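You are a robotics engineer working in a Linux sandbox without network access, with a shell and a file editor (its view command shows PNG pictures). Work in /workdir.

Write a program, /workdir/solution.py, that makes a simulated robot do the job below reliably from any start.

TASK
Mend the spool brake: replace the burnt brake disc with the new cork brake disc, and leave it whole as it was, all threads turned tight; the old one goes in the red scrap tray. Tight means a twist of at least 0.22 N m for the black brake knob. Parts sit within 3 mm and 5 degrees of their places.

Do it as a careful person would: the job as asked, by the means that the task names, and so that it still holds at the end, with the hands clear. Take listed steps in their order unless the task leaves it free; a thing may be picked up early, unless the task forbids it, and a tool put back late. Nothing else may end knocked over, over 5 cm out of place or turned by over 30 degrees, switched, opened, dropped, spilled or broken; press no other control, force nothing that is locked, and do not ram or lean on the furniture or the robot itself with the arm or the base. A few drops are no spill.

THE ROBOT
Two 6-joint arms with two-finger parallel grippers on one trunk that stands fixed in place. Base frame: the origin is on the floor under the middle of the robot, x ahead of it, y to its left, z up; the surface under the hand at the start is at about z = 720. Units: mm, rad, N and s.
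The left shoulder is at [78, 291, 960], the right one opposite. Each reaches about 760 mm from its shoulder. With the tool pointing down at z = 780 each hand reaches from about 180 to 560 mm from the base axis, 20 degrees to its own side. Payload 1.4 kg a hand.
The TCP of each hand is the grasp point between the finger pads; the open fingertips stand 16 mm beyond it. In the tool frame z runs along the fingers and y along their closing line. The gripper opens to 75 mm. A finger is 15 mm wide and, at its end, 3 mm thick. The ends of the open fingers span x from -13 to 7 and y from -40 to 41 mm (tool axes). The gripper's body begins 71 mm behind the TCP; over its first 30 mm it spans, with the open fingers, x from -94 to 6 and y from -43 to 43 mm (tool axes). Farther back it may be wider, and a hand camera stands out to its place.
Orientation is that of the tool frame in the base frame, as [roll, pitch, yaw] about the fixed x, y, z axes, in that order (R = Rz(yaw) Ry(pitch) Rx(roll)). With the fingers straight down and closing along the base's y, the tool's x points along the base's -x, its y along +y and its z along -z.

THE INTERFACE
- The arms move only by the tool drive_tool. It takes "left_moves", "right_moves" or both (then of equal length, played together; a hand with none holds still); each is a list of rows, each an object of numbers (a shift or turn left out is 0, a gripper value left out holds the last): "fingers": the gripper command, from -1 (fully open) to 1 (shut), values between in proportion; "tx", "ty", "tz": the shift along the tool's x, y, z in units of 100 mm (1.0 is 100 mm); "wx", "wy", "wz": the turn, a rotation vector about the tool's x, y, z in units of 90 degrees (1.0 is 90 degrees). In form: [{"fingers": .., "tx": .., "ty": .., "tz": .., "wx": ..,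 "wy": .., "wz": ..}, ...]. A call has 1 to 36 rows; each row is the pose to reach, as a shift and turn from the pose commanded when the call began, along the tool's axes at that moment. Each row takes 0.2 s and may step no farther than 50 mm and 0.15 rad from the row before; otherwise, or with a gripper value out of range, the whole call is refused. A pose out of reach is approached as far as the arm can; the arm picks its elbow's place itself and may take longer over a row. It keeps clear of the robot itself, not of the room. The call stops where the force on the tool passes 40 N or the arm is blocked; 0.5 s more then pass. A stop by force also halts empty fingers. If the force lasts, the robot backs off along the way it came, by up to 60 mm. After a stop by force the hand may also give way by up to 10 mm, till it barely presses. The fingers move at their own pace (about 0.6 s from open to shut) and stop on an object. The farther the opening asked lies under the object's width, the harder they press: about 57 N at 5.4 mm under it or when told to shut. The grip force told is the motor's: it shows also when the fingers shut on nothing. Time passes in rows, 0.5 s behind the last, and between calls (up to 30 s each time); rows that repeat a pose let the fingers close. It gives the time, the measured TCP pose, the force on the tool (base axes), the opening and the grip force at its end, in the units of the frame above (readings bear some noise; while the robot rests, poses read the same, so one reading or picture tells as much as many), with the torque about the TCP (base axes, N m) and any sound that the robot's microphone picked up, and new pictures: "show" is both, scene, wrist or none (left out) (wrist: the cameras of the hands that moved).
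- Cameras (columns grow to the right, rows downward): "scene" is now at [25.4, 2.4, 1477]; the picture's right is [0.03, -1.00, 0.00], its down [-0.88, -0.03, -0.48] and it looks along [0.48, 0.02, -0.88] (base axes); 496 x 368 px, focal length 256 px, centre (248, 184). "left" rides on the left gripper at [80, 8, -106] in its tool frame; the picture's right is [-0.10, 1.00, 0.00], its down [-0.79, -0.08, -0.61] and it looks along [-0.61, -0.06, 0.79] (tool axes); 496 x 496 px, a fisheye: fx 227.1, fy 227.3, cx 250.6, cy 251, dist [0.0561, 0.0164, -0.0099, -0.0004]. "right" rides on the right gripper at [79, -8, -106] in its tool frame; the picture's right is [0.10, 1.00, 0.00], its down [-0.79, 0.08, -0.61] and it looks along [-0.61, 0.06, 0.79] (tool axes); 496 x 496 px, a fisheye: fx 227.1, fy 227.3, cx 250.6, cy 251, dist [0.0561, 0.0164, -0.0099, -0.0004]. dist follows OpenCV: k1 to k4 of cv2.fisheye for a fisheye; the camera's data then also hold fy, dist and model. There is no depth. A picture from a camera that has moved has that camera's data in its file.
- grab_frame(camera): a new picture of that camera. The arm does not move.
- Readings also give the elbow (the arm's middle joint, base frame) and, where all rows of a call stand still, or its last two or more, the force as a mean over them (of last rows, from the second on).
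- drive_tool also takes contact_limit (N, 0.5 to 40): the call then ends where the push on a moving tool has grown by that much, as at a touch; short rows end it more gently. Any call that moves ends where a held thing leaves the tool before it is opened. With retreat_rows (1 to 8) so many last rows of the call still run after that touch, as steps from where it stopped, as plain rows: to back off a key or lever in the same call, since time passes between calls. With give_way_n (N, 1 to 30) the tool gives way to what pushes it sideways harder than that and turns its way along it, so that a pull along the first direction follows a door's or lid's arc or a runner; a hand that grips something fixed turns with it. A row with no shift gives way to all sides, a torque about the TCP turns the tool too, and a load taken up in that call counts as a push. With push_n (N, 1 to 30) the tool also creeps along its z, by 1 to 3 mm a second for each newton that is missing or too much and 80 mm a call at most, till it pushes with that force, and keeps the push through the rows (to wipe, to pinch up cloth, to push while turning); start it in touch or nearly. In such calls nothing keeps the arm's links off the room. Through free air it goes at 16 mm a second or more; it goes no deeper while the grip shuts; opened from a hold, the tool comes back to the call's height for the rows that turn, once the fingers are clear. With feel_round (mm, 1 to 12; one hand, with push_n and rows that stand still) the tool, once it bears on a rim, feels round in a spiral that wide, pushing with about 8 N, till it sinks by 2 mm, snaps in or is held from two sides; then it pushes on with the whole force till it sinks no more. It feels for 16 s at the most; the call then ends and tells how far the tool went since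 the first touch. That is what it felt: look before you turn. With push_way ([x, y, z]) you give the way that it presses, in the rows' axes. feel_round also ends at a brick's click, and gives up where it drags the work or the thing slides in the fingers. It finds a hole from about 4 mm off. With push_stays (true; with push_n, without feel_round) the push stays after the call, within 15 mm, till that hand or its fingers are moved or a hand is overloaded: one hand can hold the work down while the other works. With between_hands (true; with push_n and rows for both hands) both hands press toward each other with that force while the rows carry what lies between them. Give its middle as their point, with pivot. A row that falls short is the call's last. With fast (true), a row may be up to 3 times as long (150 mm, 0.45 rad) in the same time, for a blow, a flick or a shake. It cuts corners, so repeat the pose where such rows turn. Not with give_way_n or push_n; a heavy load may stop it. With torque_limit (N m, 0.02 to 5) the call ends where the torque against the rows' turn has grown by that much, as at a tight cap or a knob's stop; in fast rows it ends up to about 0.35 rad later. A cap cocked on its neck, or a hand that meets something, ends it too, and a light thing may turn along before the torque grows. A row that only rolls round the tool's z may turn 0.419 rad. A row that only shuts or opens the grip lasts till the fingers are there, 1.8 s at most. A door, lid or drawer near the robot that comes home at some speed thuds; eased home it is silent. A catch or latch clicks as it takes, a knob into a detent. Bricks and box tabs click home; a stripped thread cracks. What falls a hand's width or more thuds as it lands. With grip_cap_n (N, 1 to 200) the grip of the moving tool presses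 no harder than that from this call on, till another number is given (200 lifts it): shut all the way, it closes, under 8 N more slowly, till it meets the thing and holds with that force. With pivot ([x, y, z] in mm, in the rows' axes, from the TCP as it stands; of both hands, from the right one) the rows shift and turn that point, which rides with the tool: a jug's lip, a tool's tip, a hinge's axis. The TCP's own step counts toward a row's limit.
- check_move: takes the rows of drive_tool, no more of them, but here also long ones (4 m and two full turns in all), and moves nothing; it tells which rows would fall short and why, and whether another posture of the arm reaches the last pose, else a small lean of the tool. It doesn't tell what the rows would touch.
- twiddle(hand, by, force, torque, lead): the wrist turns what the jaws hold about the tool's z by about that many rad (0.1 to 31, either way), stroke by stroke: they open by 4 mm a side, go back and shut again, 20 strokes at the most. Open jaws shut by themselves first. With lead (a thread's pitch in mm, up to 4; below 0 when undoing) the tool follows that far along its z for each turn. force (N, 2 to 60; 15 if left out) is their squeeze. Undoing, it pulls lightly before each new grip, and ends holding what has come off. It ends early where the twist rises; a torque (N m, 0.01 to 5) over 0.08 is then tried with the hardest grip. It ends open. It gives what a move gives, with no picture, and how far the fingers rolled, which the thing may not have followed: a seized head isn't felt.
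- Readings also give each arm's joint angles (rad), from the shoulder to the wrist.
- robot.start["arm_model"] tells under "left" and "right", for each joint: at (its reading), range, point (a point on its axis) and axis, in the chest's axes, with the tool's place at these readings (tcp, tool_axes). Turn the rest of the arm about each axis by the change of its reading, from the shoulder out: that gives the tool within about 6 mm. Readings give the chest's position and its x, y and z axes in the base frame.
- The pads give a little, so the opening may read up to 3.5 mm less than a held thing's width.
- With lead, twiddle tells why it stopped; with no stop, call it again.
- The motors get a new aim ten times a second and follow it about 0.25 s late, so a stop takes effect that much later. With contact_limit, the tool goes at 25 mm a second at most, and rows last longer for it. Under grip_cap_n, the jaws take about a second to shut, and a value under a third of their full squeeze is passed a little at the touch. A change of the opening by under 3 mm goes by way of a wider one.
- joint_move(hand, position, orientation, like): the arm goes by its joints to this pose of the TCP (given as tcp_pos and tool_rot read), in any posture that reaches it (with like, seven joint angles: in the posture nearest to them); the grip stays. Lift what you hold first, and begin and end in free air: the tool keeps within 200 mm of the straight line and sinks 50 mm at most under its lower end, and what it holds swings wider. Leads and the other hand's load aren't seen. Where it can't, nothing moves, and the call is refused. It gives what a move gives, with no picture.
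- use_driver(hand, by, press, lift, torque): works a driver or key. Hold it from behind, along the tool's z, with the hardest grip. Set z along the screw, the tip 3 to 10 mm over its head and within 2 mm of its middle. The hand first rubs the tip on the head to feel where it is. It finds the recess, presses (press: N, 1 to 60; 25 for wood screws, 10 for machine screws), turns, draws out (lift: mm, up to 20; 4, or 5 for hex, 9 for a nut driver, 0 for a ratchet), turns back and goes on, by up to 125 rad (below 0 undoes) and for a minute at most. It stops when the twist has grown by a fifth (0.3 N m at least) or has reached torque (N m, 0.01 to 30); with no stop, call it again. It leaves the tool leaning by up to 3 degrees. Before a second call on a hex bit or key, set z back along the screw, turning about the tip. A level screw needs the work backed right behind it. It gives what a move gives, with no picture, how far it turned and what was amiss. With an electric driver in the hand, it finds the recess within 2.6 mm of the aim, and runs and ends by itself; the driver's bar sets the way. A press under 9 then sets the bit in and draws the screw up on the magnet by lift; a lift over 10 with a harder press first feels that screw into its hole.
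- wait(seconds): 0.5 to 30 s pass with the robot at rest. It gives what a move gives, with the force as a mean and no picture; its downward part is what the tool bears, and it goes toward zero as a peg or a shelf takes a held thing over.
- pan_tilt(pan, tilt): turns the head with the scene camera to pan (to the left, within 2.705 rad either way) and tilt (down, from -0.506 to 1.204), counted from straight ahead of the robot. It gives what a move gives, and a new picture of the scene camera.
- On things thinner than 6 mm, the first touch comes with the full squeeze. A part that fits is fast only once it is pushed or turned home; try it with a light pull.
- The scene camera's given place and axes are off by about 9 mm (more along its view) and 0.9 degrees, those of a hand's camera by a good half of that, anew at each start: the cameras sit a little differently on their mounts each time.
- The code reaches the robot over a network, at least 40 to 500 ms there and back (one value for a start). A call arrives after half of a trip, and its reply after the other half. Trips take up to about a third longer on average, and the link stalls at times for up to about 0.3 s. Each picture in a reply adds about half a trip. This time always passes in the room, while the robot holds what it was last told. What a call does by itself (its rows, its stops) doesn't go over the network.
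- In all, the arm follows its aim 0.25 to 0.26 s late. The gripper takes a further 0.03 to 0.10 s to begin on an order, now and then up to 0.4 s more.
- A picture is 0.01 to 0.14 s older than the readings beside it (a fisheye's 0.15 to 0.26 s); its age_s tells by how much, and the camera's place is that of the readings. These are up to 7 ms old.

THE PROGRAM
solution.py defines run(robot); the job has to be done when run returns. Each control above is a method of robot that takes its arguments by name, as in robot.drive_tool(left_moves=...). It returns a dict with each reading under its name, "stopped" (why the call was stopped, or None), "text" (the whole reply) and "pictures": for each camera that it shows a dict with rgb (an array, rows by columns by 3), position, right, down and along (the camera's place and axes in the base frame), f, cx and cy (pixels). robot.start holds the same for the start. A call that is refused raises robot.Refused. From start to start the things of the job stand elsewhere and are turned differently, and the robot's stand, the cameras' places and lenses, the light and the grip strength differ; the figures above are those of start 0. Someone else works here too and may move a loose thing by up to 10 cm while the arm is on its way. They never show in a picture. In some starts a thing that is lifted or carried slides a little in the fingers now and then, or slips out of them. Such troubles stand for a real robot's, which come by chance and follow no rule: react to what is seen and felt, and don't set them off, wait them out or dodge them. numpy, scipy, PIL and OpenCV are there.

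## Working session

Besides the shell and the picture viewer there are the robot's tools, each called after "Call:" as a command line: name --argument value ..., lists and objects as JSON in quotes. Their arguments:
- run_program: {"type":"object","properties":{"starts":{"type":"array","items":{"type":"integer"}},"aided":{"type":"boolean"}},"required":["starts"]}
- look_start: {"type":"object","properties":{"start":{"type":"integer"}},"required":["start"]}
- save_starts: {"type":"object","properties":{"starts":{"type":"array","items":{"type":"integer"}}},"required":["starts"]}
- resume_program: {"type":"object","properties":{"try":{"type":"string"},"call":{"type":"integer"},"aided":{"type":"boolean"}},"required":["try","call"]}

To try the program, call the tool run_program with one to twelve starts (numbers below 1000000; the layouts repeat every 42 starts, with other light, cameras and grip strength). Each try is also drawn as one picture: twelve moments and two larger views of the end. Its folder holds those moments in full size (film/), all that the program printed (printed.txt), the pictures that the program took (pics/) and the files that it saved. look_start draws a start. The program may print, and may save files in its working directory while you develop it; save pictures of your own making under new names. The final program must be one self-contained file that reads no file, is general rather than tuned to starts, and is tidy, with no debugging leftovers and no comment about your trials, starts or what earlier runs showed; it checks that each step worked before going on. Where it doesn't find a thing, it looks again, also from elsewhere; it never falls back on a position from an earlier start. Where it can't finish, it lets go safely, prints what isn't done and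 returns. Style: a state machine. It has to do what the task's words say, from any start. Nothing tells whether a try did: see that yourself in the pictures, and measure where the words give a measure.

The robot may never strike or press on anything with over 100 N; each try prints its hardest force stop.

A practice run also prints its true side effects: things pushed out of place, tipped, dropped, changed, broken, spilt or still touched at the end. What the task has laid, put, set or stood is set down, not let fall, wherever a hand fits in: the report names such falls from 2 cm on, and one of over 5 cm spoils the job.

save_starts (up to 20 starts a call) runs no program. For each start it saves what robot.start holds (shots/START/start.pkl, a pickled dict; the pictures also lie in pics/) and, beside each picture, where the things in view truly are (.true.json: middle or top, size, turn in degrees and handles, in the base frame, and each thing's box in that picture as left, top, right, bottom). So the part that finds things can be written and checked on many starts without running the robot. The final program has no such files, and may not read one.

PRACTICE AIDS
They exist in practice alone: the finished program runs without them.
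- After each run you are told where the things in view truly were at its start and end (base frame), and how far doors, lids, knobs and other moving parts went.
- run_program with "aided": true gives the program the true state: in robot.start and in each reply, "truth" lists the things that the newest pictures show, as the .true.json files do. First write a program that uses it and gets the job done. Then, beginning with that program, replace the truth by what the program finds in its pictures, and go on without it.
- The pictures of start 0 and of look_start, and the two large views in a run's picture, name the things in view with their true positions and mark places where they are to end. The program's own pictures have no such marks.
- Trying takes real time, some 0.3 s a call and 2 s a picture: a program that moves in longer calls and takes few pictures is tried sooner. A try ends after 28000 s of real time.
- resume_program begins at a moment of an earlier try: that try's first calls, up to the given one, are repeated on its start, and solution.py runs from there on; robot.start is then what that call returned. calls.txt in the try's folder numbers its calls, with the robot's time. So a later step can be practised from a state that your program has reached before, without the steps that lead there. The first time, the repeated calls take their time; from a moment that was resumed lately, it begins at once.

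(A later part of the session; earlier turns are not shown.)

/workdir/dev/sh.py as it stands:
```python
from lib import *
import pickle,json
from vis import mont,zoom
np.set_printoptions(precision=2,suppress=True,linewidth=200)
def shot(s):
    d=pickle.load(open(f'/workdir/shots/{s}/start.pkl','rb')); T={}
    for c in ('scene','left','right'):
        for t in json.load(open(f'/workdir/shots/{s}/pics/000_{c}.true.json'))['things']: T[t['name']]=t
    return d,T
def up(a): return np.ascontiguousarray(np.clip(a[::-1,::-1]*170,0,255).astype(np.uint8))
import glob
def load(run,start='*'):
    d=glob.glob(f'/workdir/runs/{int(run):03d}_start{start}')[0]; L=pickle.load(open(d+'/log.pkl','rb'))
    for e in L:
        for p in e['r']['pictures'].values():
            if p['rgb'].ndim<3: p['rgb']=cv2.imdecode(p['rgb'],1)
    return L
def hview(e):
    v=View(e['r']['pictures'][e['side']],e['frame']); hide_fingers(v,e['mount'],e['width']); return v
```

```bash
cd /workdir; cat src/80_thread.py src/90_job.py; cat dev/build.sh; ls runs | tail -20
```

```text
# ---------------------------------------------------------------- turning the knob

STROKE_OPENING = 60.0
GRIP_HEIGHT = 77.0          # the knob's underside over the table, halfway up its thread
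STOP_TWIST, FULL_TWIST = 0.3, 0.5


class Strokes:
    """Commands that turn a hand about the spindle's true axis, learnt at three headings."""

    def __init__(self, handler, yaw, hold, height, observe, way):
        self.hand, self.stand, self.knob = handler.hand, handler.bench.stand, handler.bench.knob
        self.yaw, self.hold = yaw, hold
        self.start, self.end = -way * SWING, way * SWING
        angles, biases = [self.start, 0.0, self.end], []
        for angle in angles:
            hand = self.hand
            goal = hand.steer(self.true(angle, height))
            observe(hand.look(*line(hand.aim, goal, angle=0.25)))
            biases.append(np.r_[hand.command[:3, 3] - hand.frame[:3, 3],
                                turn_vector(hand.command[:3, :3] @ hand.frame[:3, :3].T)])
        self.bias = np.polyfit(angles, biases, 2)

    @property
    def angle(self):
        """How far the hand stands from the middle of its stroke."""
        return angle_about(UP, self.command(0.0, 0.0)[:3, 1], self.hand.command[:3, 1])

    def true(self, angle, height):
        return grasp(raised(self.stand.frame, height), self.yaw + angle, self.hold)

    def command(self, angle, height):
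        true, bias = self.true(angle, height), angle ** np.array([2, 1, 0]) @ self.bias
        return pose(true[:3, 3] + bias[:3], turn(bias[3:]) @ true[:3, :3])

    def sweep(self, start, end, height, pace=0.135):
        angles = np.linspace(start, end, int(abs(end - start) / pace) + 2)[1:]
        return [(self.command(angle, height), None) for angle in angles]

    def stroke(self, height, pace=0.135):
        return self.sweep(self.start, self.end, height, pace)

    def run(self, steps, **options):
        stopped = self.hand.run(steps, **options)
        if stopped:
            raise Trouble(stopped)

    def regrip(self, height):
        """Opens, goes back to the stroke's start and shuts again."""
        here, there = self.command(self.angle, height), self.command(self.start, height)
        self.run([(here, None), (here, STROKE_OPENING)] + self.sweep(self.angle, self.start, height)
                 + [(there, None), (there, self.knob.squeeze)])

    def lifts(self, steps, height):
        """Plays the steps, then pulls lightly; tells whether the knob follows upward."""
        before = self.hand.reading[2, 3]
        self.run(steps + [(self.command(self.end, height + 12), None)] * 2)
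        if self.hand.reading[2, 3] - before < 3:
            return False
        self.run([(self.command(self.end, height + 22), None)] * 2)
        return self.hand.reading[2, 3] - before > 9


class Threader(Handler):
    """Turns the knob off and on, in strokes of a quarter turn."""

    def take_knob(self, base, way):
        """Sets the open fingers round the knob on its thread, ready to turn it one way."""
        knob = self.bench.knob
        route = self.approach(knob, base)
        self.straddle(knob, route, GRIP_HEIGHT - knob.seat)
        return Strokes(self, route.take.yaw, route.hold, GRIP_HEIGHT, self.sight_stand, way)

    def unscrew(self):
        """Turns till the knob comes off, and keeps it in the hand."""
        strokes, knob = self.take_knob(None, 1), self.bench.knob
        hand = self.hand
        for _ in range(40):
            strokes.regrip(GRIP_HEIGHT)
            self.check_grip(knob)
            level = hand.frame[2, 3]
            if strokes.lifts(strokes.stroke(GRIP_HEIGHT), GRIP_HEIGHT):
                under = TABLE + SPINDLE_TOP + hand.frame[2, 3] - level
                frame = hand.frame @ strokes.hold
                knob.put(hand, raised(frame, under - frame[2, 3]))
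                self.sight_load(hand.look())
                return
        raise Trouble("the knob does not come off")

    def find_hole(self):
        """Presses the held knob on the spindle's tip."""
        hand = self.hand
        hand.go(raised(hand.aim, -14), step=4)

    def start_thread(self, knob, yaw):
        """Turns the held knob onto the thread by half a turn, and lets it go there."""
        hand, bench = self.hand, self.bench
        strokes = Strokes(self, yaw, knob.local, SPINDLE_TOP + 14, self.sight_both, -1)
        for attempt in range(4):
            strokes.run(strokes.sweep(strokes.end, strokes.start, SPINDLE_TOP + 16))
            self.line_up(knob, yaw + strokes.start, SPINDLE_TOP + 4, 1.3)
            self.find_hole()
            strokes.hold = knob.local
            steps = strokes.stroke(SPINDLE_TOP - 9, 0.135 if attempt == 0 else 0.07)
            sway = min(attempt, 2) * 1.2 * DEG
            tip = hand.as_read(raised(bench.stand.frame, SPINDLE_TOP))[:3, 3]
            strokes.run([(swung(frame, tip, sway * heading(0.7 * index)), None)
                         for index, (frame, _) in enumerate(steps[:-1])] + steps[-1:])
            self.check_grip(knob)
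            if not strokes.lifts([], SPINDLE_TOP):
                break
        else:
            raise Trouble("the thread does not take")
        strokes.regrip(SPINDLE_TOP - 1)
        self.check_grip(knob)
        if strokes.lifts(strokes.stroke(SPINDLE_TOP - 4), SPINDLE_TOP):
            raise Trouble("the thread does not hold")
        strokes.run([(strokes.command(strokes.end, SPINDLE_TOP - 1), None)] * 2)
        self.sight_stand(self.let_go(knob, bench.stand, bench.seat(knob)))

    def wrenches(self):
        """Turns on in small steps; tells whether the knob then resists with the full twist."""
        hand = self.hand
        for _ in range(9):
            hand.go(swung(hand.aim, self.bench.stand.frame[:3, 3], -0.04 * UP))
            if (hand.tilt @ hand.moment)[2] >= FULL_TWIST:
                return True
        return False

    def tighten(self):
        """Turns the knob home, lets go and looks whether it sits down on the bush."""
        bench, knob = self.bench, self.bench.knob
        strokes = self.take_knob(bench.stand, -1)
        for _ in range(40):
            strokes.regrip(GRIP_HEIGHT)
            self.check_grip(knob)
            stopped = self.hand.run(strokes.stroke(GRIP_HEIGHT), torque_limit=STOP_TWIST)
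            if stopped and self.wrenches():
                break
        else:
            raise Trouble("the knob does not come tight")
        view = self.let_go(knob, bench.stand, bench.seat(knob))
        self.sight_stand(view)
        return self.is_seated(knob, view)


# ---------------------------------------------------------------- the job, as a state machine

HEAD_POSES = [(0.0, 1.08), (0.0, 0.95), (0.2, 1.15), (-0.2, 1.15)]
MOST_VISITS = 10


class Job(Threader):
    """Each state is a method; what is known of the parts decides which comes next."""

    def __init__(self, robot):
        super().__init__(robot)
        self.surveyed = self.tight = False
        self.trouble = None
        self.visits = Counter()

    def next_state(self):
        bench = self.bench
        if self.trouble is not None:
            return self.recover
        if not self.surveyed:
            return self.survey
        if self.load is None and any(part.missing for part in bench.parts):
            return self.search
        if bench.burnt.base is not bench.tray:
            if bench.knob.base is bench.stand:
                return self.unscrew_knob
            if not bench.is_parked(bench.knob):
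                return self.park_knob
            if not bench.is_parked(bench.bush):
                return self.park_bush
            if not bench.is_parked(bench.hub):
                return self.park_hub
            return self.scrap_burnt_disc
        if bench.cork.base is not bench.stand:
            return self.fit_cork_disc
        if bench.hub.base is not bench.stand:
            return self.fit_hub
        if bench.bush.base is not bench.stand:
            return self.fit_bush
        if bench.knob.base is not bench.stand:
            return self.fit_knob
        if not self.tight:
            return self.tighten_knob
        return None if self.hand is None else self.rest

    def work(self):
        """Goes from state to state till the job is done or one of them has failed too often."""
        last = None
        while (state := self.next_state()) is not None:
            self.visits[state.__name__] += 1
            if self.visits[state.__name__] > MOST_VISITS * (4 if state == self.recover else 1):
                self.give_up(last)
                return
            try:
                state()
            except Trouble as trouble:
                self.trouble = last = trouble

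    # ------------------------------------------------------------ finding things

    def survey(self):
        bench = self.bench
        for hand in self.hands:
            hand.go(hand.rest_pose(), step=45)
        pan, tilt = HEAD_POSES[(self.visits["survey"] - 1) % len(HEAD_POSES)]
        view = View(self.robot.pan_tilt(pan=pan, tilt=tilt)["pictures"]["scene"])
        view.hide(view.pixels(np.array([[x, y, PLATFORM_TOP] for x in (0, PLATFORM_FRONT)
                                        for y in (-PLATFORM_SIDE, PLATFORM_SIDE)])))
        bench.survey(view)
        for part in (bench.burnt, bench.hub, bench.bush, bench.knob):
            part.put(bench.stand, bench.seat(part))
        bench.cork.put(None, bench.board.frame)
        bench.cork.lose()
        self.surveyed = True

    def locate(self, part, view, middle):
        """Whether a view shows the missing part, on the spindle or near a point."""
        bench = self.bench
        squares = [(np.r_[middle[:2], TABLE + height], 190) for height in (4, 20)]
        if np.linalg.norm(bench.stand.frame[:2, 3] - middle[:2]) < 120 and self.finds_stand(view):
            if self.is_on_stand(part, view):
                part.put(bench.stand, bench.seat(part))
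                return True
            squares += [(bench.stand.frame[:3, 3] + height * UP, 30) for height in (40, 60, 80)]
        for square in squares:
            frame = self.spot_part(view, part, *square)
            if frame is not None:
                inside = part is bench.burnt and bench.tray.beyond(frame[:3, 3]) < -20
                part.put(bench.tray if inside else None, frame)
                return True
        return False

    def search(self):
        part = next(part for part in self.bench.parts if part.missing)
        last, *ring = around(part.frame[:3, 3])
        for point in [last, self.bench.stand.frame[:3, 3]] + ring:
            hand = min(self.hands, key=lambda one: one.distance(point) - 120 * (one is self.hand))
            self.employ(hand)
            if self.locate(part, self.travel(hand, hand.lookout(point), opening=OPEN), point):
                return
        raise Trouble(f"the {part.name} is not to be found")

    # ------------------------------------------------------------ the steps of the repair

    def unscrew_knob(self):
        self.unscrew()

    def park_knob(self):
        self.bring(self.bench.knob, None)

    def park_bush(self):
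        self.bring(self.bench.bush, None)

    def park_hub(self):
        self.bring(self.bench.hub, None)

    def scrap_burnt_disc(self):
        self.bring(self.bench.burnt, self.bench.tray)

    def fit_cork_disc(self):
        self.bring(self.bench.cork, self.bench.stand)

    def fit_hub(self):
        self.bring(self.bench.hub, self.bench.stand)

    def fit_bush(self):
        self.bring(self.bench.bush, self.bench.stand)

    def fit_knob(self):
        self.bring(self.bench.knob, self.bench.stand, self.start_thread)

    def tighten_knob(self):
        self.tight = self.tighten()

    # ------------------------------------------------------------ when a step fails

    def comes_free(self):
        """Pulls lightly upward; tells whether the hand rises, and slackens if not."""
        hand, before = self.hand, self.hand.frame[2, 3]
        while hand.frame[2, 3] < before + 10:
            if hand.aim[2, 3] > hand.frame[2, 3] + 18:
                hand.go(hand.frame, step=8)
                return False
            hand.go(raised(hand.aim, 8), step=8)
        return True

    def recover(self):
        """Lets go of what is not properly held, and draws the hand back."""
        hand, part = self.hand, self.load
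        self.trouble = None
        if hand is None:
            return
        if part is not None:
            if self.grips(part) and self.comes_free():
                return
            part.lose()
        hand.go(opening=OPEN)
        hand.go(raised(hand.aim, np.clip(TABLE + 140 - hand.aim[2, 3], 0, 100)), step=15)

    def give_up(self, trouble):
        """Sets down what is held, takes the hand away and tells what is left to do."""
        bench = self.bench
        for _ in range(4):
            try:
                self.recover()
                if self.load is not None:
                    self.bring(self.load, None)
                self.rest()
                break
            except Trouble:
                continue
        steps = [("scrapping the burnt disc", bench.burnt.base is bench.tray)]
        steps += [(f"fitting the {part.name}", steps[0][1] and part.base is bench.stand)
                  for part in (bench.cork, bench.hub, bench.bush, bench.knob)]
        steps.append(("tightening the knob", self.tight))
        undone = ", ".join(name for name, done in steps if not done)
        print(f"Gave up ({trouble}). Not done: {undone or 'taking the hand away'}")


def run(robot):
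    Job(robot).work()
#!/bin/bash
# build.sh -> dev/lib.py ; build.sh dev [extra.py] -> logged solution.py ; build.sh final
cd /workdir; cat src/*.py > dev/lib.py
if [ "$1" = final ]; then cat src/*.py > solution.py
elif [ "$1" = dev ]; then cat src/*.py ${2:+dev/$2} dev/rec.py > solution.py; fi
037_start1035
037_start2017
038_start2017
039_start2017
040_start2017
041_start2028
041_start2029
041_start2030
041_start2031
041_start2032
041_start2033
041_start2034
041_start2035
041_start2036
041_start2037
041_start2038
041_start2039
042_start2030
043_start2030
044_start2030
```

```bash
cd /workdir; ls runs/041_start2030 runs/042_start2030 runs/043_start2030 | head -60; sed -n 118,150p runs/041_start2030/calls.txt | cut -c1-400; cat dev/rec.py; cat dev/mkresume.py; cat src/45_table.py
```

```text
runs/041_start2030:
calls.txt
film
film.png
pics
printed.txt
solution.py

runs/042_start2030:
calls.txt
film
film.png
printed.txt
solution.py

runs/043_start2030:
calls.txt
film
film.png
printed.txt
solution.py
118 395.4 s drive_tool
119 396.7 s drive_tool
120 398.7 s drive_tool
121 403.1 s drive_tool
122 405.0 s drive_tool
123 407.4 s drive_tool
124 409.5 s drive_tool
125 413.5 s drive_tool
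126 415.3 s drive_tool
127 417.2 s drive_tool
128 418.6 s drive_tool
129 419.6 s drive_tool
130 422.1 s drive_tool
131 426.0 s drive_tool
132 428.2 s drive_tool
133 430.2 s drive_tool
134 431.4 s drive_tool
135 433.5 s drive_tool
136 436.4 s drive_tool
137 438.1 s drive_tool
138 440.4 s drive_tool
139 442.7 s drive_tool
140 444.6 s drive_tool
141 448.7 s drive_tool
142 450.6 s drive_tool
143 452.4 s drive_tool
144 453.8 s drive_tool
145 454.9 s drive_tool
146 456.9 s drive_tool
147 460.9 s drive_tool
148 463.1 s drive_tool
149 464.8 s drive_tool
150 467.0 s drive_tool


import pickle,traceback,time
np.set_printoptions(precision=1,suppress=True,linewidth=200)
LOG=[]; TRUTH={}; JOB=[]
def _pack(r):
    r=dict(r); r['pictures']={k:dict(p,rgb=cv2.imencode('.png',np.asarray(p['rgb']))[1]) for k,p in (r.get('pictures') or {}).items()}; return r
class Rec:
    def __init__(s,robot):
        s._r=robot; s.start=robot.start; s.Refused=robot.Refused; s._t(robot.start); LOG.append(dict(call='start',kw={},r=_pack(robot.start)))
    def _t(s,r):
        for t in r.get('truth') or []: TRUTH[t['name']]=t
    def __getattr__(s,n):
        def f(**kw):
            r=getattr(s._r,n)(**kw); s._t(r); LOG.append(dict(call=n,kw=kw,r=_pack(r)))
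            if r.get('stopped'): note('   stopped:',r['stopped'][:150])
            for l in r['text'].split('\n'):
                if not l.startswith(('left_','right_','chest','head','clock','right joints','left joints','stopped','stops so','truth')) and l.strip(): note('   text:',l[:200])
            return r
        return f
_f=open('out.txt','w'); _p=print
def note(*a): _p('%3d %4d'%(len(LOG)-1,LOG[-1]['r'].get('clock',0)),*a,file=_f,flush=True)
def print(*a): note('PRINT',*a); _p(*a)
NAMES={'knob':'black brake knob','bush':'red spring bush','hub':'grey spool hub','burnt disc':'burnt brake disc','cork disc':'new cork brake disc'}
def trs(part):
    t=TRUTH.get(NAMES[part.name]); s=TRUTH.get('orange spindle stand')
    if not t or not s: return ''
    return 'TRUE %s t%s y%d'%([int(round(x)) for x in np.array(t['centre'])-[s['centre'][0],s['centre'][1],720+part.height/2]],t.get('tilt'),t['yaw'])
def rel(part): return part.frame[:3,3]-JOB[0].bench.stand.frame[:3,3]
Hand.force=property(lambda s:np.array(s.reply[s.side+"_ft_force"]))
_view=Hand.view
def _v(self):
    v=_view(self); b=JOB[0].bench
    LOG[-1].update(side=self.side,frame=v.frame.copy(),mount=self.mount.copy(),width=self.width,stand=b.stand.frame.copy(),parts={p.name:p.frame for p in b.parts if p.local is not None}); return v
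Hand.view=_v
def _wrap(cls,name,after):
    f=getattr(cls,name)
    def g(self,*a,**k):
        r=f(self,*a,**k); after(self,r,*a,**k); return r
    setattr(cls,name,g)
_fit=fit_part; Q=[0]
def fit_part(*a,**k):
    r=_fit(*a,**k); Q[0]=r[1]; return r
_wrap(Job,'__init__',lambda s,r,robot:JOB.append(s))
def _lean(hold): return round(np.arcsin(inverse(hold)[0,2])/DEG,1)
_wrap(Handler,'approach',lambda s,r,p,*a:note(' route',p.name,r.hand.side,'lean',_lean(r.hold),'cost %.0f'%r.cost,'veer %d'%((r.take.yaw-r.hand.bearing(r.take.frame))/DEG),'to',r.give.frame[:2,3],'off',r.hand.offset,turn_vector(r.hand.tilt)/DEG,'mount',r.hand.calibrated))
_wrap(Handler,'home_in',lambda s,r,*a:note('  home miss',r,'F',s.hand.force,'lag',s.hand.aim[:3,3]-s.hand.frame[:3,3]))
_wrap(Handler,'sight_load',lambda s,r,*a:note('   load',s.load.name,'q%.2f'%Q[0],'w',s.hand.width,s.load.local[:3,3],_lean(s.load.local),'at',rel(s.load),trs(s.load)))
_wrap(Handler,'sight_part',lambda s,r,p,*a:None if p.base is not None else note('   part',p.name,'q%.2f'%Q[0],rel(p),'slant %.1f'%(slant(p.frame)/DEG),trs(p)))
_wrap(Handler,'is_seated',lambda s,r,p,*a:note('  seated',p.name,r,'q%.2f'%Q[0],trs(p)))
_wrap(Handler,'let_go',lambda s,r,p,*a:note('  let go',p.name,trs(p)))
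_ns=Job.next_state
def _next(self):
    st=_ns(self)
    if self.trouble is not None: note('TROUBLE',self.trouble)
    elif st is not None:
        note('STATE',st.__name__)
        r=self.robot; self.robot=None; ov=[h.open_views for h in self.hands]; rp=[h.reply for h in self.hands]
        for h in self.hands: h.robot=None; h.open_views=[]; h.reply=None
        b=self.bench; SNAP[len(LOG)-1]=_dump(self)
        self.robot=r
        for h,o,q in zip(self.hands,ov,rp): h.robot=r; h.open_views=o; h.reply=q
    return st
SNAP={}
def _dump(job):
    b=job.bench; name=lambda o:None if o is None else getattr(o,'side',None) or [k for k,v in vars(b).items() if v is o][0]
    return dict(hands=[{k:np.copy(getattr(h,k)) for k in ('command','offset','tilt','corrected','mount','told_mount','calibrated')} for h in job.hands],
        hand=name(job.hand),slabs=[None if s.frame is None else s.frame.copy() for s in (b.stand,b.tray,b.board)],parts=[(name(p.base),None if p.local is None else p.local.copy(),p.missing) for p in b.parts],
        bare=None if b.bare is None else np.packbits(b.bare),clutter=None if b.clutter is None else np.packbits(b.clutter))
Job.next_state=_next
_wrap(Handler,'lower',lambda s,r,p,y:note('  lower',p.name,rel(p),'F',s.hand.force,trs(p)))
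_wrap(Handler,'finds_tray',lambda s,r,v:note('  tray',r,s.bench.tray.frame[:2,3]))
_wrap(Strokes,'lifts',lambda s,r,st,h:note('  lifts',r,'F',s.hand.force) if r or h>80 else None)
_wrap(Threader,'wrenches',lambda s,r:note('  wrench',r,s.hand.moment*100))
_run=run
def run(robot):
    try: _run(Rec(robot))
    except Exception: note(traceback.format_exc()); raise
    finally: note('END'); pickle.dump(SNAP,open('snap.pkl','wb')); pickle.dump(LOG,open('log.pkl','wb'))
# writes dev/x_resume.py: picks the job up at a logged call, with the part in the hand
from d6 import *
from c2 import chain
import base64,zlib
run,s,call,name=int(sys.argv[1]),int(sys.argv[2]),int(sys.argv[3]),sys.argv[4]
L=load(run,s); S=pickle.load(open(glob.glob(f'/workdir/runs/{run:03d}_start{s}')[0]+'/snap.pkl','rb')); d=S[max(i for i in S if i<=call)]
J,_=restore(run,s,call); e=L[call]
st={k:v for k,v in L[0]['r'].items() if k not in('truth','text')}
st['pictures']={k:dict(p,rgb=np.zeros((1,1,3),np.uint8),shape=p['rgb'].shape) for k,p in st['pictures'].items()}
cmd={c['side']:c['c1'] for c in chain(L) if c['i']<=call}
data=dict(st=st,d=d,cmd=cmd,side=e['side'],local=inverse(e['frame']@inverse(e['mount']))@e['parts'][getattr(J.bench,name).name],name=name)
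open('x_resume.py','w').write('''

import base64,zlib,pickle,types
D=pickle.loads(zlib.decompress(base64.b64decode(%r)))
def run(robot):
    st,d=D['st'],D['d']
    for p in st['pictures'].values(): p['rgb']=np.full(p['shape'],128,np.uint8)
    J=Job(types.SimpleNamespace(start=st)); B=J.bench; J.robot=robot
    B.plan=Plan(View(st['pictures']['scene']),MIDDLE,560,TABLE,4.0); n=B.plan.seen.size
    B.bare,B.clutter=(np.unpackbits(d[k])[:n].reshape(B.plan.seen.shape)>0 for k in('bare','clutter'))
    for sl,f in zip((B.stand,B.tray,B.board),d['slabs']): sl.frame=f
    for h,x in zip(J.hands,d['hands']):
        for a,b in x.items(): setattr(h,a,b if b.ndim else b.item())
        h.robot=robot; h.take(robot.start); h.command=D['cmd'][h.side]; h.open_views=[]
    look=lambda n:None if n is None else J.hands[n=='right'] if n in('left','right') else getattr(B,n)
    for p,(b,l,m) in zip(B.parts,d['parts']): p.base,p.local,p.missing=look(b),l,m
    J.hand=look(D['side']); J.surveyed=True
    getattr(B,D['name']).put(J.hand,J.hand.frame@D['local'])
    J.sight_load(J.hand.look())
    J.work()
'''%base64.b64encode(zlib.compress(pickle.dumps(data))).decode())


# ---------------------------------------------------------------- the table and what is on it

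MIDDLE = np.array([450.0, 0.0, TABLE])
CLUTTER_HEIGHT = 70.0


class Slab:
    """A flat, rectangular thing of one colour: the stand's plate, the tray or the peg board."""

    def __init__(self, name, half, face, height, colour, hollow=0.0):
        self.name, self.half, self.colour = name, np.array(half), colour
        self.face = face        # height of the surface on which a part would lie
        self.height = height
        self.hollow = hollow    # radius within which other things cover it
        self.frame = None

    def beyond(self, points, frame=None):
        """How far points lie outside its outline."""
        local = carry(inverse(self.frame if frame is None else frame), points)
        return (np.abs(local[..., :2]) - self.half).max(-1)

    def hide(self, view):
        edge = np.linspace(-1, 1, 5)
        box = np.array([[x, y, z] for x in edge for y in edge for z in (0, 1)])
        view.hide(view.pixels(carry(self.frame, box * np.r_[self.half + 8, self.height])))

    def fills(self, view, frame):
        """Whether what a view shows within its outline at this pose has its colour."""
        plan = Plan(view, frame[:3, 3], np.linalg.norm(self.half), TABLE + self.height, 4.0)
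        inside = (self.beyond(plan.points, frame) < -4) & plan.seen
        return np.sum(plan.mask(self.colour) & inside) > 0.85 * inside.sum()

    def find(self, view, middle, half, level=15.0):
        """Its likeliest pose within a square, or None; its outline shows at about that level."""
        cell, span = 4.0, np.linalg.norm(self.half) + 16
        plan = Plan(view, middle, half + span, TABLE + level, cell)
        coloured = np.float32(plan.mask(self.colour))
        votes = coloured - plan.mask(is_pale)
        steps = cell * np.arange(-int(span / cell), int(span / cell) + 1)
        offsets = np.stack(np.meshgrid(steps, steps, [0], indexing="ij"), -1)[:, :, 0]
        clear = np.linalg.norm(offsets, axis=-1) >= self.hollow
        best, found = 0.42, None
        for yaw in np.arange(0, 90 if self.half[0] == self.half[1] else 180, 5) * DEG:
            beyond = self.beyond(offsets, pose(axes=turn(yaw * UP)))
            inner, outer = (beyond < 0) & (beyond > -25) & clear, (beyond >= 0) & (beyond < 16)
            score = (cv2.filter2D(votes, -1, np.float32(inner / inner.sum()), borderType=0)
                     - cv2.filter2D(coloured, -1, np.float32(outer / outer.sum()), borderType=0))
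            score[np.abs(plan.points[..., :2] - middle[:2]).max(-1) > half] = 0
            if score.max() > best:
                best = score.max()
                x, y, _ = plan.points.reshape(-1, 3)[score.argmax()]
                found = pose([x, y, TABLE], turn(yaw * UP))
        return found


def bare_table(plan, stand):
    """The even, pale surface that joins on to the stand."""
    shade = np.log(ndimage.gaussian_filter(plan.rgb, (1, 1, 0)) + 0.05)
    slope = np.abs(np.gradient(shade, plan.cell, axis=(0, 1)))
    even = np.hypot(*slope).max(-1) < 0.005
    regions, _ = ndimage.label(ndimage.binary_opening(even & plan.mask(is_pale), iterations=2))
    joined = np.unique(regions[(stand.beyond(plan.points) < 45) & (regions > 0)])
    bare = np.isin(regions, joined)
    return ndimage.binary_dilation(bare, iterations=2, mask=plan.mask(is_pale))


class Bench:
    """What is known of the table and of the things on it."""

    def __init__(self):
        self.stand = Slab("stand", (PLATE_HALF, PLATE_HALF), PLATE_HEIGHT, 15, is_orange, 50)
        self.tray = Slab("scrap tray", (65, 80), 4, 30, is_red)
        self.board = Slab("peg board", (85, 135), 12, 30, is_wood)
        self.knob = Part("knob", [(14.3, 0.3, 12), (21, 11.8, 23.5)], is_dark, 72, 42, 6, 23.5, 1.0)
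        self.bush = Part("bush", [(16, 0, 12)], is_red, 60, 32, 3.5)
        self.hub = Part("hub", [(45.7, 0, 4), (25, 4, 36)], is_dark, 24, 49, 12)
        self.burnt = Part("burnt disc", [(28.15, 0, 6)], is_dark, 18, 56, -3.5)
        self.cork = CorkDisc("cork disc", [(28, 0, 6)], is_cork, 18, 56, -3.5, 5.8)
        self.parts = [self.knob, self.bush, self.hub, self.burnt, self.cork]
        self.plan = self.bare = self.clutter = None

    @property
    def slabs(self):
        return [slab for slab in (self.stand, self.tray, self.board) if slab.frame is not None]

    def survey(self, view):
        """Charts the table from a picture of the head's camera."""
        for slab in (self.stand, self.tray, self.board):
            slab.frame = slab.find(view, MIDDLE, 450)
            if slab.frame is None:
                raise Trouble(f"the {slab.name} is not in sight")
        seen = fit_stand(view, self.stand.frame, (3, 2, 2))
        if seen is not None:
            self.stand.frame[:3, :3] = levelled(view.frame @ seen, TABLE)[:3, :3]
        self.plan = Plan(view, MIDDLE, 560, TABLE, 4.0)
        self.bare = bare_table(self.plan, self.stand)
        self.clutter = self.plan.seen & ~self.plan.mask(is_pale)
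        for slab in self.slabs:
            self.clutter &= slab.beyond(self.plan.points) > 24

    def seat(self, part):
        return raised(self.stand.frame, part.seat)

    def on_axis(self, frame):
        return np.linalg.norm(frame[:2, 3] - self.stand.frame[:2, 3]) < 5

    def is_parked(self, part):
        return part.base is None and self.stand.beyond(part.frame[:3, 3]) > 0

    def apart(self, point):
        """How far each cell of the chart lies from a point, seen from above."""
        return np.linalg.norm(self.plan.points[..., :2] - point[:2], axis=-1)

    def others(self, part):
        """The parts whose places are known, but for this one."""
        return [other for other in self.parts if other is not part and not other.missing]

    def may_lie(self, part, point):
        """Whether what looks like the part there is neither a picture of it nor another part."""
        if any(other.colour is part.colour and other.radius > part.radius - 10
               and np.linalg.norm(point[:2] - other.frame[:2, 3]) < other.radius
               for other in self.others(part)):
            return False
        return (any(slab.beyond(point) < 40 for slab in self.slabs)
                or self.bare[self.apart(point) < 35].any())

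    def heights(self, part):
        """The top of everything but this part, widened a little."""
        heights = np.where(self.clutter, TABLE + CLUTTER_HEIGHT, TABLE)
        for slab in self.slabs:
            heights[slab.beyond(self.plan.points) < 0] = TABLE + slab.height
        heights[self.tray.beyond(self.plan.points) < -6] = TABLE + self.tray.face
        heights[self.apart(self.stand.frame[:3, 3]) < 8] = TABLE + SPINDLE_TOP
        for other in self.others(part):
            apart = self.apart(other.frame[:3, 3])
            for radius, _, top in other.cylinders:
                heights = np.maximum(heights, (apart < radius) * (other.frame[2, 3] + top))
        return ndimage.maximum_filter(heights, 5)

    def depths(self, heights, points):
        """How deep points lie under these heights."""
        cells = np.round((points[:, :2] - self.plan.points[0, 0, :2]) / self.plan.cell)
        return heights[tuple(np.int32(cells).clip(0, len(heights) - 1).T)] - points[:, 2]

    def spots(self, part, kept=()):
        """Places on the bare table with room for a part, each with its cost.

        Places (part, pose) that are kept for others cost much."""
        free = self.bare.copy()
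        for slab in self.slabs:
            free &= slab.beyond(self.plan.points) > 6
        for other in self.others(part):
            free &= self.apart(other.frame[:3, 3]) > other.radius + 12
        spare = ndimage.distance_transform_edt(free) * self.plan.cell - 0.6 * part.radius - 19
        cost = 0.04 * self.apart(self.stand.frame[:3, 3]) + 0.6 * np.maximum(16 - spare, 0)
        for other, frame in kept:
            cost[self.apart(frame[:3, 3]) < other.radius + part.radius + 30] += 40
        cost[spare < 0] = np.inf
        spots = []
        while len(spots) < 20 and cost.min() < np.inf:
            point = self.plan.points.reshape(-1, 3)[cost.argmin()]
            spots.append((cost.min(), pose(point)))
            cost[self.apart(point) < 30] = np.inf
        return spots

    def is_free(self, view, point, part):
        """Whether a close view shows bare table there; if not, the place is struck off."""
        for thing in self.slabs + self.others(part):
            thing.hide(view)
        plan = Plan(view, point, part.radius, TABLE, 3.0)
        inside = np.linalg.norm(plan.points - point, axis=-1) < part.radius
        tinted = plan.mask(lambda rgb: rgb.min(-1) < 0.7 * rgb.max(-1))
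        if np.sum(tinted & inside) < 12:
            return True
        self.bare &= self.apart(point) > part.radius
        return False
```

```bash
cd /workdir; cat src/40_parts.py; grep -n "def hand_points" -A25 src/*.py
```

```text
# ---------------------------------------------------------------- the round parts

PAD = np.array([1.5, 0.0, 13.0])
LOBES = 8
SPOKES = np.array([heading(angle) for angle in np.arange(64) * np.pi / 32])


class Part:
    """A stack of cylinders (radius, bottom, top), and what is known of its whereabouts."""

    def __init__(self, name, cylinders, colour, seat, width, low, crease=None, wave=0.0):
        self.name, self.cylinders, self.colour = name, cylinders, colour
        self.seat = seat        # height of its underside over the table when fitted
        self.width = width      # where the fingers hold it
        self.low = low          # height of the fingertips over its underside
        self.crease = crease    # height at which its bright top gives way to its darker wall
        self.wave = wave        # how far the lobes of its top cylinder stand out
        self.radius, _, self.brim = max(cylinders)
        self.height = cylinders[-1][2]
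        self.base, self.local = None, None
        self.missing = True

    @property
    def frame(self):
        """Pose of the middle of its underside."""
        return self.local if self.base is None else self.base.frame @ self.local

    def put(self, base, frame):
        """Notes where it is, and what it goes with: the stand, the tray, a hand or None."""
        self.base, self.missing = base, False
        self.local = frame if base is None else inverse(base.frame) @ frame

    def lose(self):
        """Notes that it has to be looked for, starting from where it last was."""
        self.put(None, levelled(self.frame, TABLE))
        self.missing = True

    @property
    def squeeze(self):
        """An opening that holds it with full force, yet catches nothing else if it slips out."""
        return self.width - 11

    def hold(self, lean):
        """Its best pose in a hand that leans so far."""
        axes = tool_axes(0, lean)
        pad_height = ((PAD - hand_points(0)[:2]) @ axes[2]).max()
        return inverse(pose((self.low + pad_height) * UP - axes @ PAD, axes))

    def is_well_held(self):
        """Whether enough of it is still between the fingertips of the hand that holds it."""
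        tips = carry(inverse(self.local), hand_points(0)[:2])[:, 2].min()
        return self.height - tips > 0.3 * (self.height - self.low)

    def wall(self, cylinder, points):
        """The cylinder's radius in the direction of these points."""
        wave = self.wave if cylinder is self.cylinders[-1] else 0.0
        return cylinder[0] + wave * np.cos(LOBES * np.arctan2(points[..., 1], points[..., 0]))

    def covers(self, eye, points):
        """Whether the part lies on the lines of sight through these points of its frame."""
        rays = (points - eye) / (points - eye)[:, 2:]
        hit = np.zeros(len(points), bool)
        for cylinder in self.cylinders:
            passing = eye + (np.linspace(*cylinder[1:], 13)[:, None, None] - eye[2]) * rays
            hit |= (np.linalg.norm(passing[..., :2], axis=-1) < self.wall(cylinder, passing)).any(0)
        return hit

    def rims(self):
        """Points on the cylinders' rims, and the outward direction at each."""
        rings = np.array([self.wall(cylinder, SPOKES)[:, None] * SPOKES + height * UP
                          for cylinder in self.cylinders for height in cylinder[1:]])
        along = np.roll(rings, -1, 1) - np.roll(rings, 1, 1)
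        return rings.reshape(-1, 3), unit(np.cross(along, UP)).reshape(-1, 3)

    def face(self):
        """Points on its widest face."""
        return (self.radius - 5) * SPOKES + self.brim * UP

    def outline(self, eye):
        """The edge points that show from a point of the part's frame.

        With them come their outward directions, and which of them lie on the crease."""
        points, outward = self.rims()
        shown = ~self.covers(eye, points + 0.3 * outward)
        crease = np.zeros(len(points), bool)
        if self.crease is not None:
            sight = unit(eye - points)
            crease = ~shown & (points[:, 2] == self.height) & ((outward * sight).sum(1) > 0.25)
            points[crease, 2] = self.crease
        shown |= crease
        return points[shown], outward[shown], crease[shown]

    def contrast(self, view):
        """An image in which the part's edges stand out."""
        return view.redless() if self.colour is is_red else ndimage.grey_opening(view.bright, 5)

    def shows(self, view, pixels):
        """Whether nothing stands in front of the part at these pixels."""
        return view.shows(pixels)

    def hide(self, view):
        """Marks what the part covers in a picture."""
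        for points in self.rims()[0].reshape(len(self.cylinders), -1, 3):
            view.hide(view.pixels(carry(self.frame, points)))


class CorkDisc(Part):
    """It has nearly the colour of the peg board, so its hole and every kind of edge are used."""

    def outline(self, eye):
        points, outward, crease = super().outline(eye)
        spokes = SPOKES[::2]
        return (np.vstack([points, 9 * spokes + self.height * UP]), np.vstack([outward, -spokes]),
                np.r_[crease, np.zeros(len(spokes), bool)])

    def contrast(self, view):
        red, green, blue = 100 * np.log(view.rgb + 8).transpose(2, 0, 1)
        return np.array([red, 2 * (green - red), blue - red])

    def shows(self, view, pixels):
        grey = np.uint8(is_dark(view.rgb / view.white) & (view.rgb[..., 2] > 0.7 * view.bright))
        solid = cv2.dilate(cv2.erode(grey, np.ones((21, 21))), np.ones((25, 25)))
        return view.shows(pixels) & (view.sample(solid, pixels, order=0) == 0)


def grasp(frame, yaw, hold):
    """The hand's pose that goes with a part's pose and hold, seen from a heading."""
    tilt = turn(unit(np.cross(UP, frame[:3, 2])) * slant(frame))
    return pose(frame[:3, 3], tilt @ turn(yaw * UP)) @ inverse(hold)


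def placed(frame, change):
    """A part's pose after a shift and a tilt, and then a spin about its axis."""
    return frame @ nudge(np.r_[change[:5], 0]) @ pose(axes=turn(change[5] * UP))


def fit_outline(view, part, guess, spin, spread, reaches):
    """The best change to a guessed pose (camera frame), and the share of edges that then fit."""
    image = part.contrast(view)
    shade = -100 * np.log(view.bright + 8)
    change, spread = np.r_[np.zeros(5), spin], np.r_[spread, 1 if part.wave else 1e-3]
    for reach in reaches:
        seen = placed(guess, change)
        points, outward, crease = part.outline(inverse(seen)[:3, 3])
        axes = seen[:3, :3].T
        along = np.cross(UP, outward)
        pixels, normals = view.normals(carry(seen, points), along @ axes, outward @ axes)
        spots, good = view.edges(image, pixels, normals, reach, 3)
        spots[crease], good[crease] = view.edges(shade, pixels[crease], normals[crease], reach, 3)
        shown = part.shows(view, np.array([pixels + 2 * normals, pixels - 2 * normals])).all(0)
        good &= shown

        def misfit(values):
            pixels = view.project(carry(placed(guess, values), points))
            return ((pixels - spots) * normals).sum(1)[good]

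        change = robust_fit(misfit, change, spread, max(0.8, reach / 5))
    fitting = np.sum(1 / (1 + (misfit(change) / 1.3) ** 4))
    return change, fitting / max(shown.sum(), 0.5 * len(points))


def fit_part(view, part, frame, spread, reaches=(10, 6, 3, 3)):
    """A part's pose, and how well the picture bears it out (0 to 1).

    Spread is how far the guess may be off along the part's axes and about the two level ones."""
    guess = inverse(view.frame) @ frame
    spins = np.array([0, -1, 1] if part.wave else [0]) * 2 * np.pi / (3 * LOBES)
    change, fitting = max((fit_outline(view, part, guess, spin, spread, reaches) for spin in spins),
                          key=lambda fit: fit[1])
    frame = placed(frame, np.r_[change[:5], 0])
    face = view.pixels(carry(frame, part.face()))
    shown = part.shows(view, face)
    coloured = np.sum(part.colour(view.colours(face)) & shown) / max(shown.sum(), 16)
    return frame, fitting * min(1.0, 1.5 * coloured)


def part_candidates(view, part, middle, half, count=4):
    """Likely places of a part that stands upright within a square, at the height of its middle."""
    plan = Plan(view, middle, half + part.radius, middle[2] + part.brim, 2.0)
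    smooth = ndimage.gaussian_filter(plan.rgb, (0.8, 0.8, 0))
    slope_x, slope_y = np.gradient(np.log(smooth + 0.1), axis=(0, 1))
    inside = ndimage.binary_erosion(plan.seen, iterations=2)
    coloured = plan.mask(part.colour).astype(float)
    rim, face = 0.0, 0.0
    for angle in np.arange(24) * np.pi / 12:
        cos, sin = np.cos(angle), np.sin(angle)
        across = np.linalg.norm(slope_x * cos + slope_y * sin, axis=-1)
        along = np.linalg.norm(slope_y * cos - slope_x * sin, axis=-1)
        edge = np.clip((across - 2 * along) / 0.08, 0, 1) * inside
        spoke = np.array([cos, sin]) / plan.cell
        rim = rim + np.roll(edge, np.int32(np.round(-spoke * part.radius)), (0, 1))
        face = face + np.roll(coloured, np.int32(np.round(-spoke * (part.radius - 5))), (0, 1))
    score = ndimage.gaussian_filter(rim * face, 0.7)
    score[np.abs(plan.points[..., :2] - middle[:2]).max(-1) > half] = 0
    peaks = (score == ndimage.maximum_filter(score, 9)) & (score > 50)
    return plan.points[peaks][np.argsort(-score[peaks])[:count]] - part.brim * UP
src/20_view.py:225:def hand_points(opening):
src/20_view.py-226-    """Points that span the fingers, the gripper's body and the camera, in tool axes."""
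src/20_view.py-227-    finger = np.array([[7, 1, 18.5], [-7, 1, 17], [6, 8, -10], [-25, 6, -10], [6, 17, -32],
src/20_view.py-228-                       [-48, 10, -30], [6, 26, -55], [-70, 12, -58]])
src/20_view.py-229-    body = [[x, y, -71] for x in (-94, -44, 6) for y in (-55, -20, 20, 55)]
src/20_view.py-230-    camera = [[x, y, z] for x in (40, 66, 94) for y in (-22, 0, 22) for z in (-96, -118)]
src/20_view.py-231-    return np.vstack([finger_corners(finger, opening, side) for side in (-1, 1)] + [body, camera])
```

```bash
cd /workdir; cat runs/042_start2030/printed.txt | cut -c1-700 | head -60; echo ------; cat runs/043_start2030/printed.txt | cut -c1-900 | head -80; echo; cat runs/043_start2030/solution.py | tail -30; grep -n "scrap_burnt" -A25 runs/044_start2030/out.txt
```

```text
stopped in row 17 (right hand): the force on the tool passed its limit at 47 N (the readings are from after the stop); the commanded pose is now the measured one
('right_tcp_pos', [249.1, -339.6, 745.2])
('right_tool_rot', [3.004, 0.231, 1.946])
('right_ft_force', [0.9, -0.8, 5.4])
('right_moment', [-0.06, 0.2, 0.04])
('right_width', 54.7)
('right_grip_force', 51.3)
('right_joint angles', [-0.304, 0.166, 0.0, 2.826, -0.103, 1.66, 0.866])
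('right_elbow', [121.5, -318.7, 1220.5])
------
stopped in row 13 (right hand): the force on the tool passed its limit at 51 N (the readings are from after the stop); the commanded pose is now the measured one
('right_tcp_pos', [255.0, -343.7, 749.7])
('right_tool_rot', [2.836, 0.173, 1.648])
('right_ft_force', [-1.2, 0.2, 5.1])
('right_moment', [0.0, 0.21, 0.02])
('right_width', 54.7)
('right_grip_force', 51.3)
('right_joint angles', [-0.41, 0.127, 0.0, 2.929, -0.265, 1.574, 1.054])
('right_elbow', [109.5, -320.7, 1222.5])

def run(robot):
    s = robot.start
    print(s["stopped"], *[(k, s[k]) for k in s if k.startswith("right_")], sep="\n")
32: 89  313 STATE scrap_burnt_disc
33- 90  317   seated burnt disc True q0.92 TRUE [0, 0, 18] t0 y-96
34- 90  317  route burnt disc right lean 13.0 cost 6 veer 0 to [ 244.9 -325.1] off [-12.6   3.9   3. ] [0.2 2.  1. ] mount True
35- 91  321   home miss [-1.2 -0.4 -2.7] F [-0.6  0.3  0.6] lag [-0.9 -0.   0.5]
36- 93  325   home miss [-1.7 -0.9 -0.4] F [-0.1 -0.3  0.4] lag [-0.3  0.1  0.2]
37- 95  329    load burnt disc q0.87 w 54.8 [ 2.9  0.2 16. ] 13.0 at [ -2.9  -1.9 101.4] TRUE [-4, -2, 101] t2 y-96
38- 96  334    load burnt disc q0.99 w 54.8 [ 2.9  0.1 16. ] 13.0 at [-108.6 -192.1   49.3] TRUE [-109, -179, 50] t1 y172
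39- 96  334   tray True [ 237.4 -337.4]
40- 97  336    load burnt disc q0.84 w 54.8 [ 3.   0.  15.6] 12.6 at [-118.7 -203.8   48. ] TRUE [-118, -190, 48] t1 y168
41-101  345   let go burnt disc TRUE [-112, -193, 4] t0 y167
42-101  345    part burnt disc q0.98 [-113.2 -205.7    3.5] slant 1.0 TRUE [-112, -193, 4] t0 y167
43-101  345   tray True [ 235.1 -337.3]
44-101  345 STATE fit_cork_disc
45-102  352    part cork disc q0.86 [-123.4  262.8   25.4] slant 3.2 TRUE [-117, 254, 22] t0 y-89
46-102  352  route cork disc right lean 7.0 cost 7 veer 0 to [ 352.6 -133.4] off [-12.5   3.3   1.8] [0.4 1.8 1. ] mount True
47-103  355    part cork disc q0.88 [-123.5  261.3   24.7] slant 3.0 TRUE [-117, 254, 22] t0 y-89
48-103  355   home miss [-1.4 -1.7 -0.2] F [ 0.4 -1.9 -0.4] lag [1.  0.1 1. ]
49-104  357    part cork disc q0.91 [-123.3  260.8   24.7] slant 3.3 TRUE [-117, 254, 22] t0 y-89
50-105  359    part cork disc q0.88 [-123.   260.3   24.8] slant 2.3 TRUE [-117, 254, 22] t0 y-89
51-105  359   home miss [ 0.1 -1.1 -0.7] F [0.1 0.9 1.5] lag [-0.1 -1.9 -3.3]
52-107  362    load cork disc q0.79 w 54.1 [ 0.1  0.3 18.1] 5.1 at [-125.5  258.5   46.7] TRUE [-119, 251, 46] t2 y-89
53-108  367    load cork disc q0.80 w 54.1 [ 1.6  0.1 15.8] 7.5 at [ -4.4  -0.4 100.1] TRUE [-5, 2, 101] t3 y-128
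54-109  369    load cork disc q0.82 w 54.1 [ 1.6  0.  15.8] 7.6 at [ 2.1 -0.2 92.4] TRUE [2, 1, 91] t1 y-128
55-110  371    load cork disc q0.83 w 54.1 [ 1.5  0.1 15.9] 7.5 at [ 0.1 -0.1 92.7] TRUE [0, -1, 92] t1 y-128
56-110  371   home miss [-0.5  0.9 -1.9] F [-0.3  0.2  0.8] lag [ 0.9 -0.2 -0.2]
57-115  383   lower cork disc [ 0.1  0.1 18.3] F [-1.  -1.5  3.9] TRUE [0, 0, 18] t1 y-128
```

```bash
cd /workdir; ls runs/041_start2030/pics | sed -n 1,200p | tr '\n' ' '; cat runs/041_start2030/pics/126_*.json; cat dev/d6.py; cat dev/c2.py | head -40
```

```text
000_left.json 000_left.png 000_right.json 000_right.png 000_scene.json 000_scene.png 004_scene.json 004_scene.png 005_left.json 005_left.png 007_left.json 007_left.png 010_right.json 010_right.png 011_right.json 011_right.png 013_right.json 013_right.png 014_right.json 014_right.png 016_right.json 016_right.png 017_right.json 017_right.png 088_right.json 088_right.png 089_right.json 089_right.png 094_right.json 094_right.png 095_right.json 095_right.png 096_right.json 096_right.png 097_right.json 097_right.png 099_right.json 099_right.png 101_right.json 101_right.png 102_right.json 102_right.png 107_right.json 107_right.png 108_right.json 108_right.png 109_right.json 109_right.png 110_right.json 110_right.png 113_right.json 113_right.png 114_right.json 114_right.png 118_right.json 118_right.png 119_right.json 119_right.png 121_right.json 121_right.png 122_right.json 122_right.png 123_right.json 123_right.png 125_right.json 125_right.png 126_right.json 126_right.png 128_right.json 128_right.png 132_right.json 132_right.png 133_right.json 133_right.png 138_right.json 138_right.png 139_right.json 139_right.png 143_right.json 143_right.png 144_right.json 144_right.png 149_right.json 149_right.png 150_right.json 150_right.png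 151_right.json 151_right.png 152_right.json 152_right.png 155_right.json 155_right.png 156_right.json 156_right.png 157_right.json 157_right.png 158_right.json 158_right.png 159_right.json 159_right.png 160_right.json 160_right.png 161_right.json 161_right.png 162_right.json 162_right.png 166_right.json 166_right.png 167_right.json 167_right.png 168_right.json 168_right.png 169_right.json 169_right.png 171_right.json 171_right.png 172_right.json 172_right.png 173_right.json 173_right.png 174_right.json 174_right.png 175_right.json 175_right.png 177_right.json 177_right.png 178_right.json 178_right.png 179_right.json 179_right.png 180_right.json 180_right.png 183_right.json 183_right.png 184_right.json 184_right.png 185_right.json 185_right.png 186_right.json 186_right.png 187_right.json 187_right.png 189_right.json 189_right.png 191_right.json 191_right.png 192_right.json 192_right.png 193_right.json 193_right.png 194_right.json 194_right.png 195_right.json 195_right.png 198_right.json 198_right.png 199_right.json 199_right.png 200_right.json 200_right.png 202_right.json 202_right.png 204_right.json 204_right.png 205_right.json 205_right.png 206_right.json 206_right.png 207_right.json 207_right.png 208_right.json 208_right.png 210_right.json 210_right.png 211_right.json 211_right.png 213_right.json 213_right.png 214_right.json 214_right.png 223_right.json 223_right.png 224_right.json 224_right.png 226_right.json 226_right.png 227_right.json 227_right.png 228_right.json 228_right.png 229_right.json 229_right.png 230_right.json 230_right.png 288_right.json 288_right.png {"position": [199.3, -239.5, 869.7], "right": [0.8406, 0.5416, 0.0048], "down": [0.3331, -0.524, 0.784], "along": [0.4272, -0.6573, -0.6208], "f": 227.1, "cx": 250.6, "cy": 251.0, "fy": 227.3, "dist": [0.0561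, 0.0164, -0.0099, -0.0004], "model": "fisheye", "age_s": 0.215}from parts import *
import sys
def restore(run,s,at=None):
    L=load(run,s); S=pickle.load(open(glob.glob(f'/workdir/runs/{int(run):03d}_start{s}')[0]+'/snap.pkl','rb'))
    k=max(i for i in S if at is None or i<=at); d=S[k]; J=Job(Fake(L[0]['r'])); B=J.bench
    sc=[e for e in L if e['call']=='pan_tilt'][-1]; v=View(sc['r']['pictures']['scene']); B.plan=Plan(v,MIDDLE,560,TABLE,4.0); n=B.plan.seen.size
    B.bare=np.unpackbits(d['bare'])[:n].reshape(B.plan.seen.shape)>0; B.clutter=np.unpackbits(d['clutter'])[:n].reshape(B.plan.seen.shape)>0
    for sl,f in zip((B.stand,B.tray,B.board),d['slabs']): sl.frame=f
    for h,x in zip(J.hands,d['hands']):
        for a,b in x.items(): setattr(h,a,b if b.ndim else b.item())
    look=lambda n:None if n is None else J.hands[n=='right'] if n in('left','right') else getattr(B,n)
    for p,(b,l,m) in zip(B.parts,d['parts']): p.base,p.local,p.missing=look(b),l,m
    J.hand=look(d['hand']); J.surveyed=True
    return J,L
def chart(J,part=None):
    B=J.bench; im=np.clip(B.plan.rgb*170,0,255).astype(np.uint8); im[B.bare,1]=np.minimum(255,im[B.bare,1].astype(int)+40); im=cv2.resize(im,None,fx=2,fy=2)
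    px=lambda p:tuple(int(x) for x in ((np.array(p[:2])-B.plan.points[0,0,:2])/2)[::-1])
    for p in B.parts: cv2.circle(im,px(p.frame[:3,3]),int(p.radius/2),(0,0,255),1)
    for h in J.hands:
        for r in (500,600): cv2.circle(im,px(h.arm.points[0]),r//2,(255,0,255),1)
    for c,f in B.spots(part or B.bush): cv2.circle(im,px(f[:3,3]),2,(255,255,0),-1)
    return np.ascontiguousarray(im[::-1,::-1][60:440,30:530])
if __name__=='__main__':
    mont([chart(restore(17,85,67)[0]),chart(restore(17,87,99)[0]),chart(restore(17,86,69)[0])],3)
from sh import *
def reading(r,side): return pose(r[side+'_tcp_pos'],Rotation.from_euler('xyz',r[side+'_tool_rot']).as_matrix())
def rowpose(w): return pose([100*w.get(k,0) for k in ('tx','ty','tz')],turn(np.array([w.get(k,0) for k in ('wx','wy','wz')])*90*DEG))
def chain(L):
    cmd={s:reading(L[0]['r'],s) for s in ('left','right')}; out=[]
    for i,e in enumerate(L):
        for s in cmd:
            rows=e['kw'].get(s+'_moves')
            if not rows: continue
            old=cmd[s]; path=[old@rowpose(w) for w in rows]; r=reading(e['r'],s); cmd[s]=r if e['r']['stopped'] else path[-1]
            out.append(dict(i=i,side=s,c0=old,c1=cmd[s],r0=reading(L[i-1]['r'],s),r1=r,path=path,stop=e['r']['stopped'],w=e['r'][s+'_width'],F=np.array(e['r'][s+'_ft_force'])))
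    return out
if __name__=='__main__':
    np.set_printoptions(precision=1,suppress=True,linewidth=200,sign=' ',floatmode='fixed')
    S=[]
    for s in (42,51,64,75):
        for d in chain(load(14,s)):
            y=0.0; p=d['c1'][:3,3]; b=np.arctan2(p[1]-(291 if d['side']=='left' else -291),p[0]-78); R=turn(-b*UP)
            dc=R@(d['c1'][:3,3]-d['c0'][:3,3]); dr=R@(d['r1'][:3,3]-d['r0'][:3,3]); l0=R@(d['c0'][:3,3]-d['r0'][:3,3]); l1=R@(d['c1'][:3,3]-d['r1'][:3,3])
            ac=R@turn_vector(d['c1'][:3,:3]@d['c0'][:3,:3].T)/DEG; a0=R@turn_vector(d['c0'][:3,:3]@d['r0'][:3,:3].T)/DEG; a1=R@turn_vector(d['c1'][:3,:3]@d['r1'][:3,:3].T)/DEG
            if d['stop'] or np.linalg.norm(d['F'])>3 or len(d['path'])>8: continue
            S.append(np.r_[dc,dr,l0,l1,ac,a0,a1,s,d['i']])
    S=np.array(S); small=(np.linalg.norm(S[:,:3],axis=1)<7)&(np.linalg.norm(S[:,:3],axis=1)>.3)
    print(small.sum())
    for r in S[small][:40]: print(int(r[-2]),int(r[-1]),'dc',r[:3],'dr',r[3:6],'l0',r[6:9],'l1',r[9:12],'| ac',r[12:15],'a0',r[15:18],'a1',r[18:21])
    for name,m in (('small',small),('down',(S[:,2]<-9)&(np.linalg.norm(S[:,:2],axis=1)<7)),('up',(S[:,2]>9)&(np.linalg.norm(S[:,:2],axis=1)<7))):
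        print(name,m.sum(),'l1 mean',S[m,9:12].mean(0),'sd',S[m,9:12].std(0),'sd(l1-l0)',(S[m,9:12]-S[m,6:9]).std(0),'a1',S[m,18:21].mean(0),S[m,18:21].std(0),'sd(a1-a0)',(S[m,18:21]-S[m,15:18]).std(0))
```

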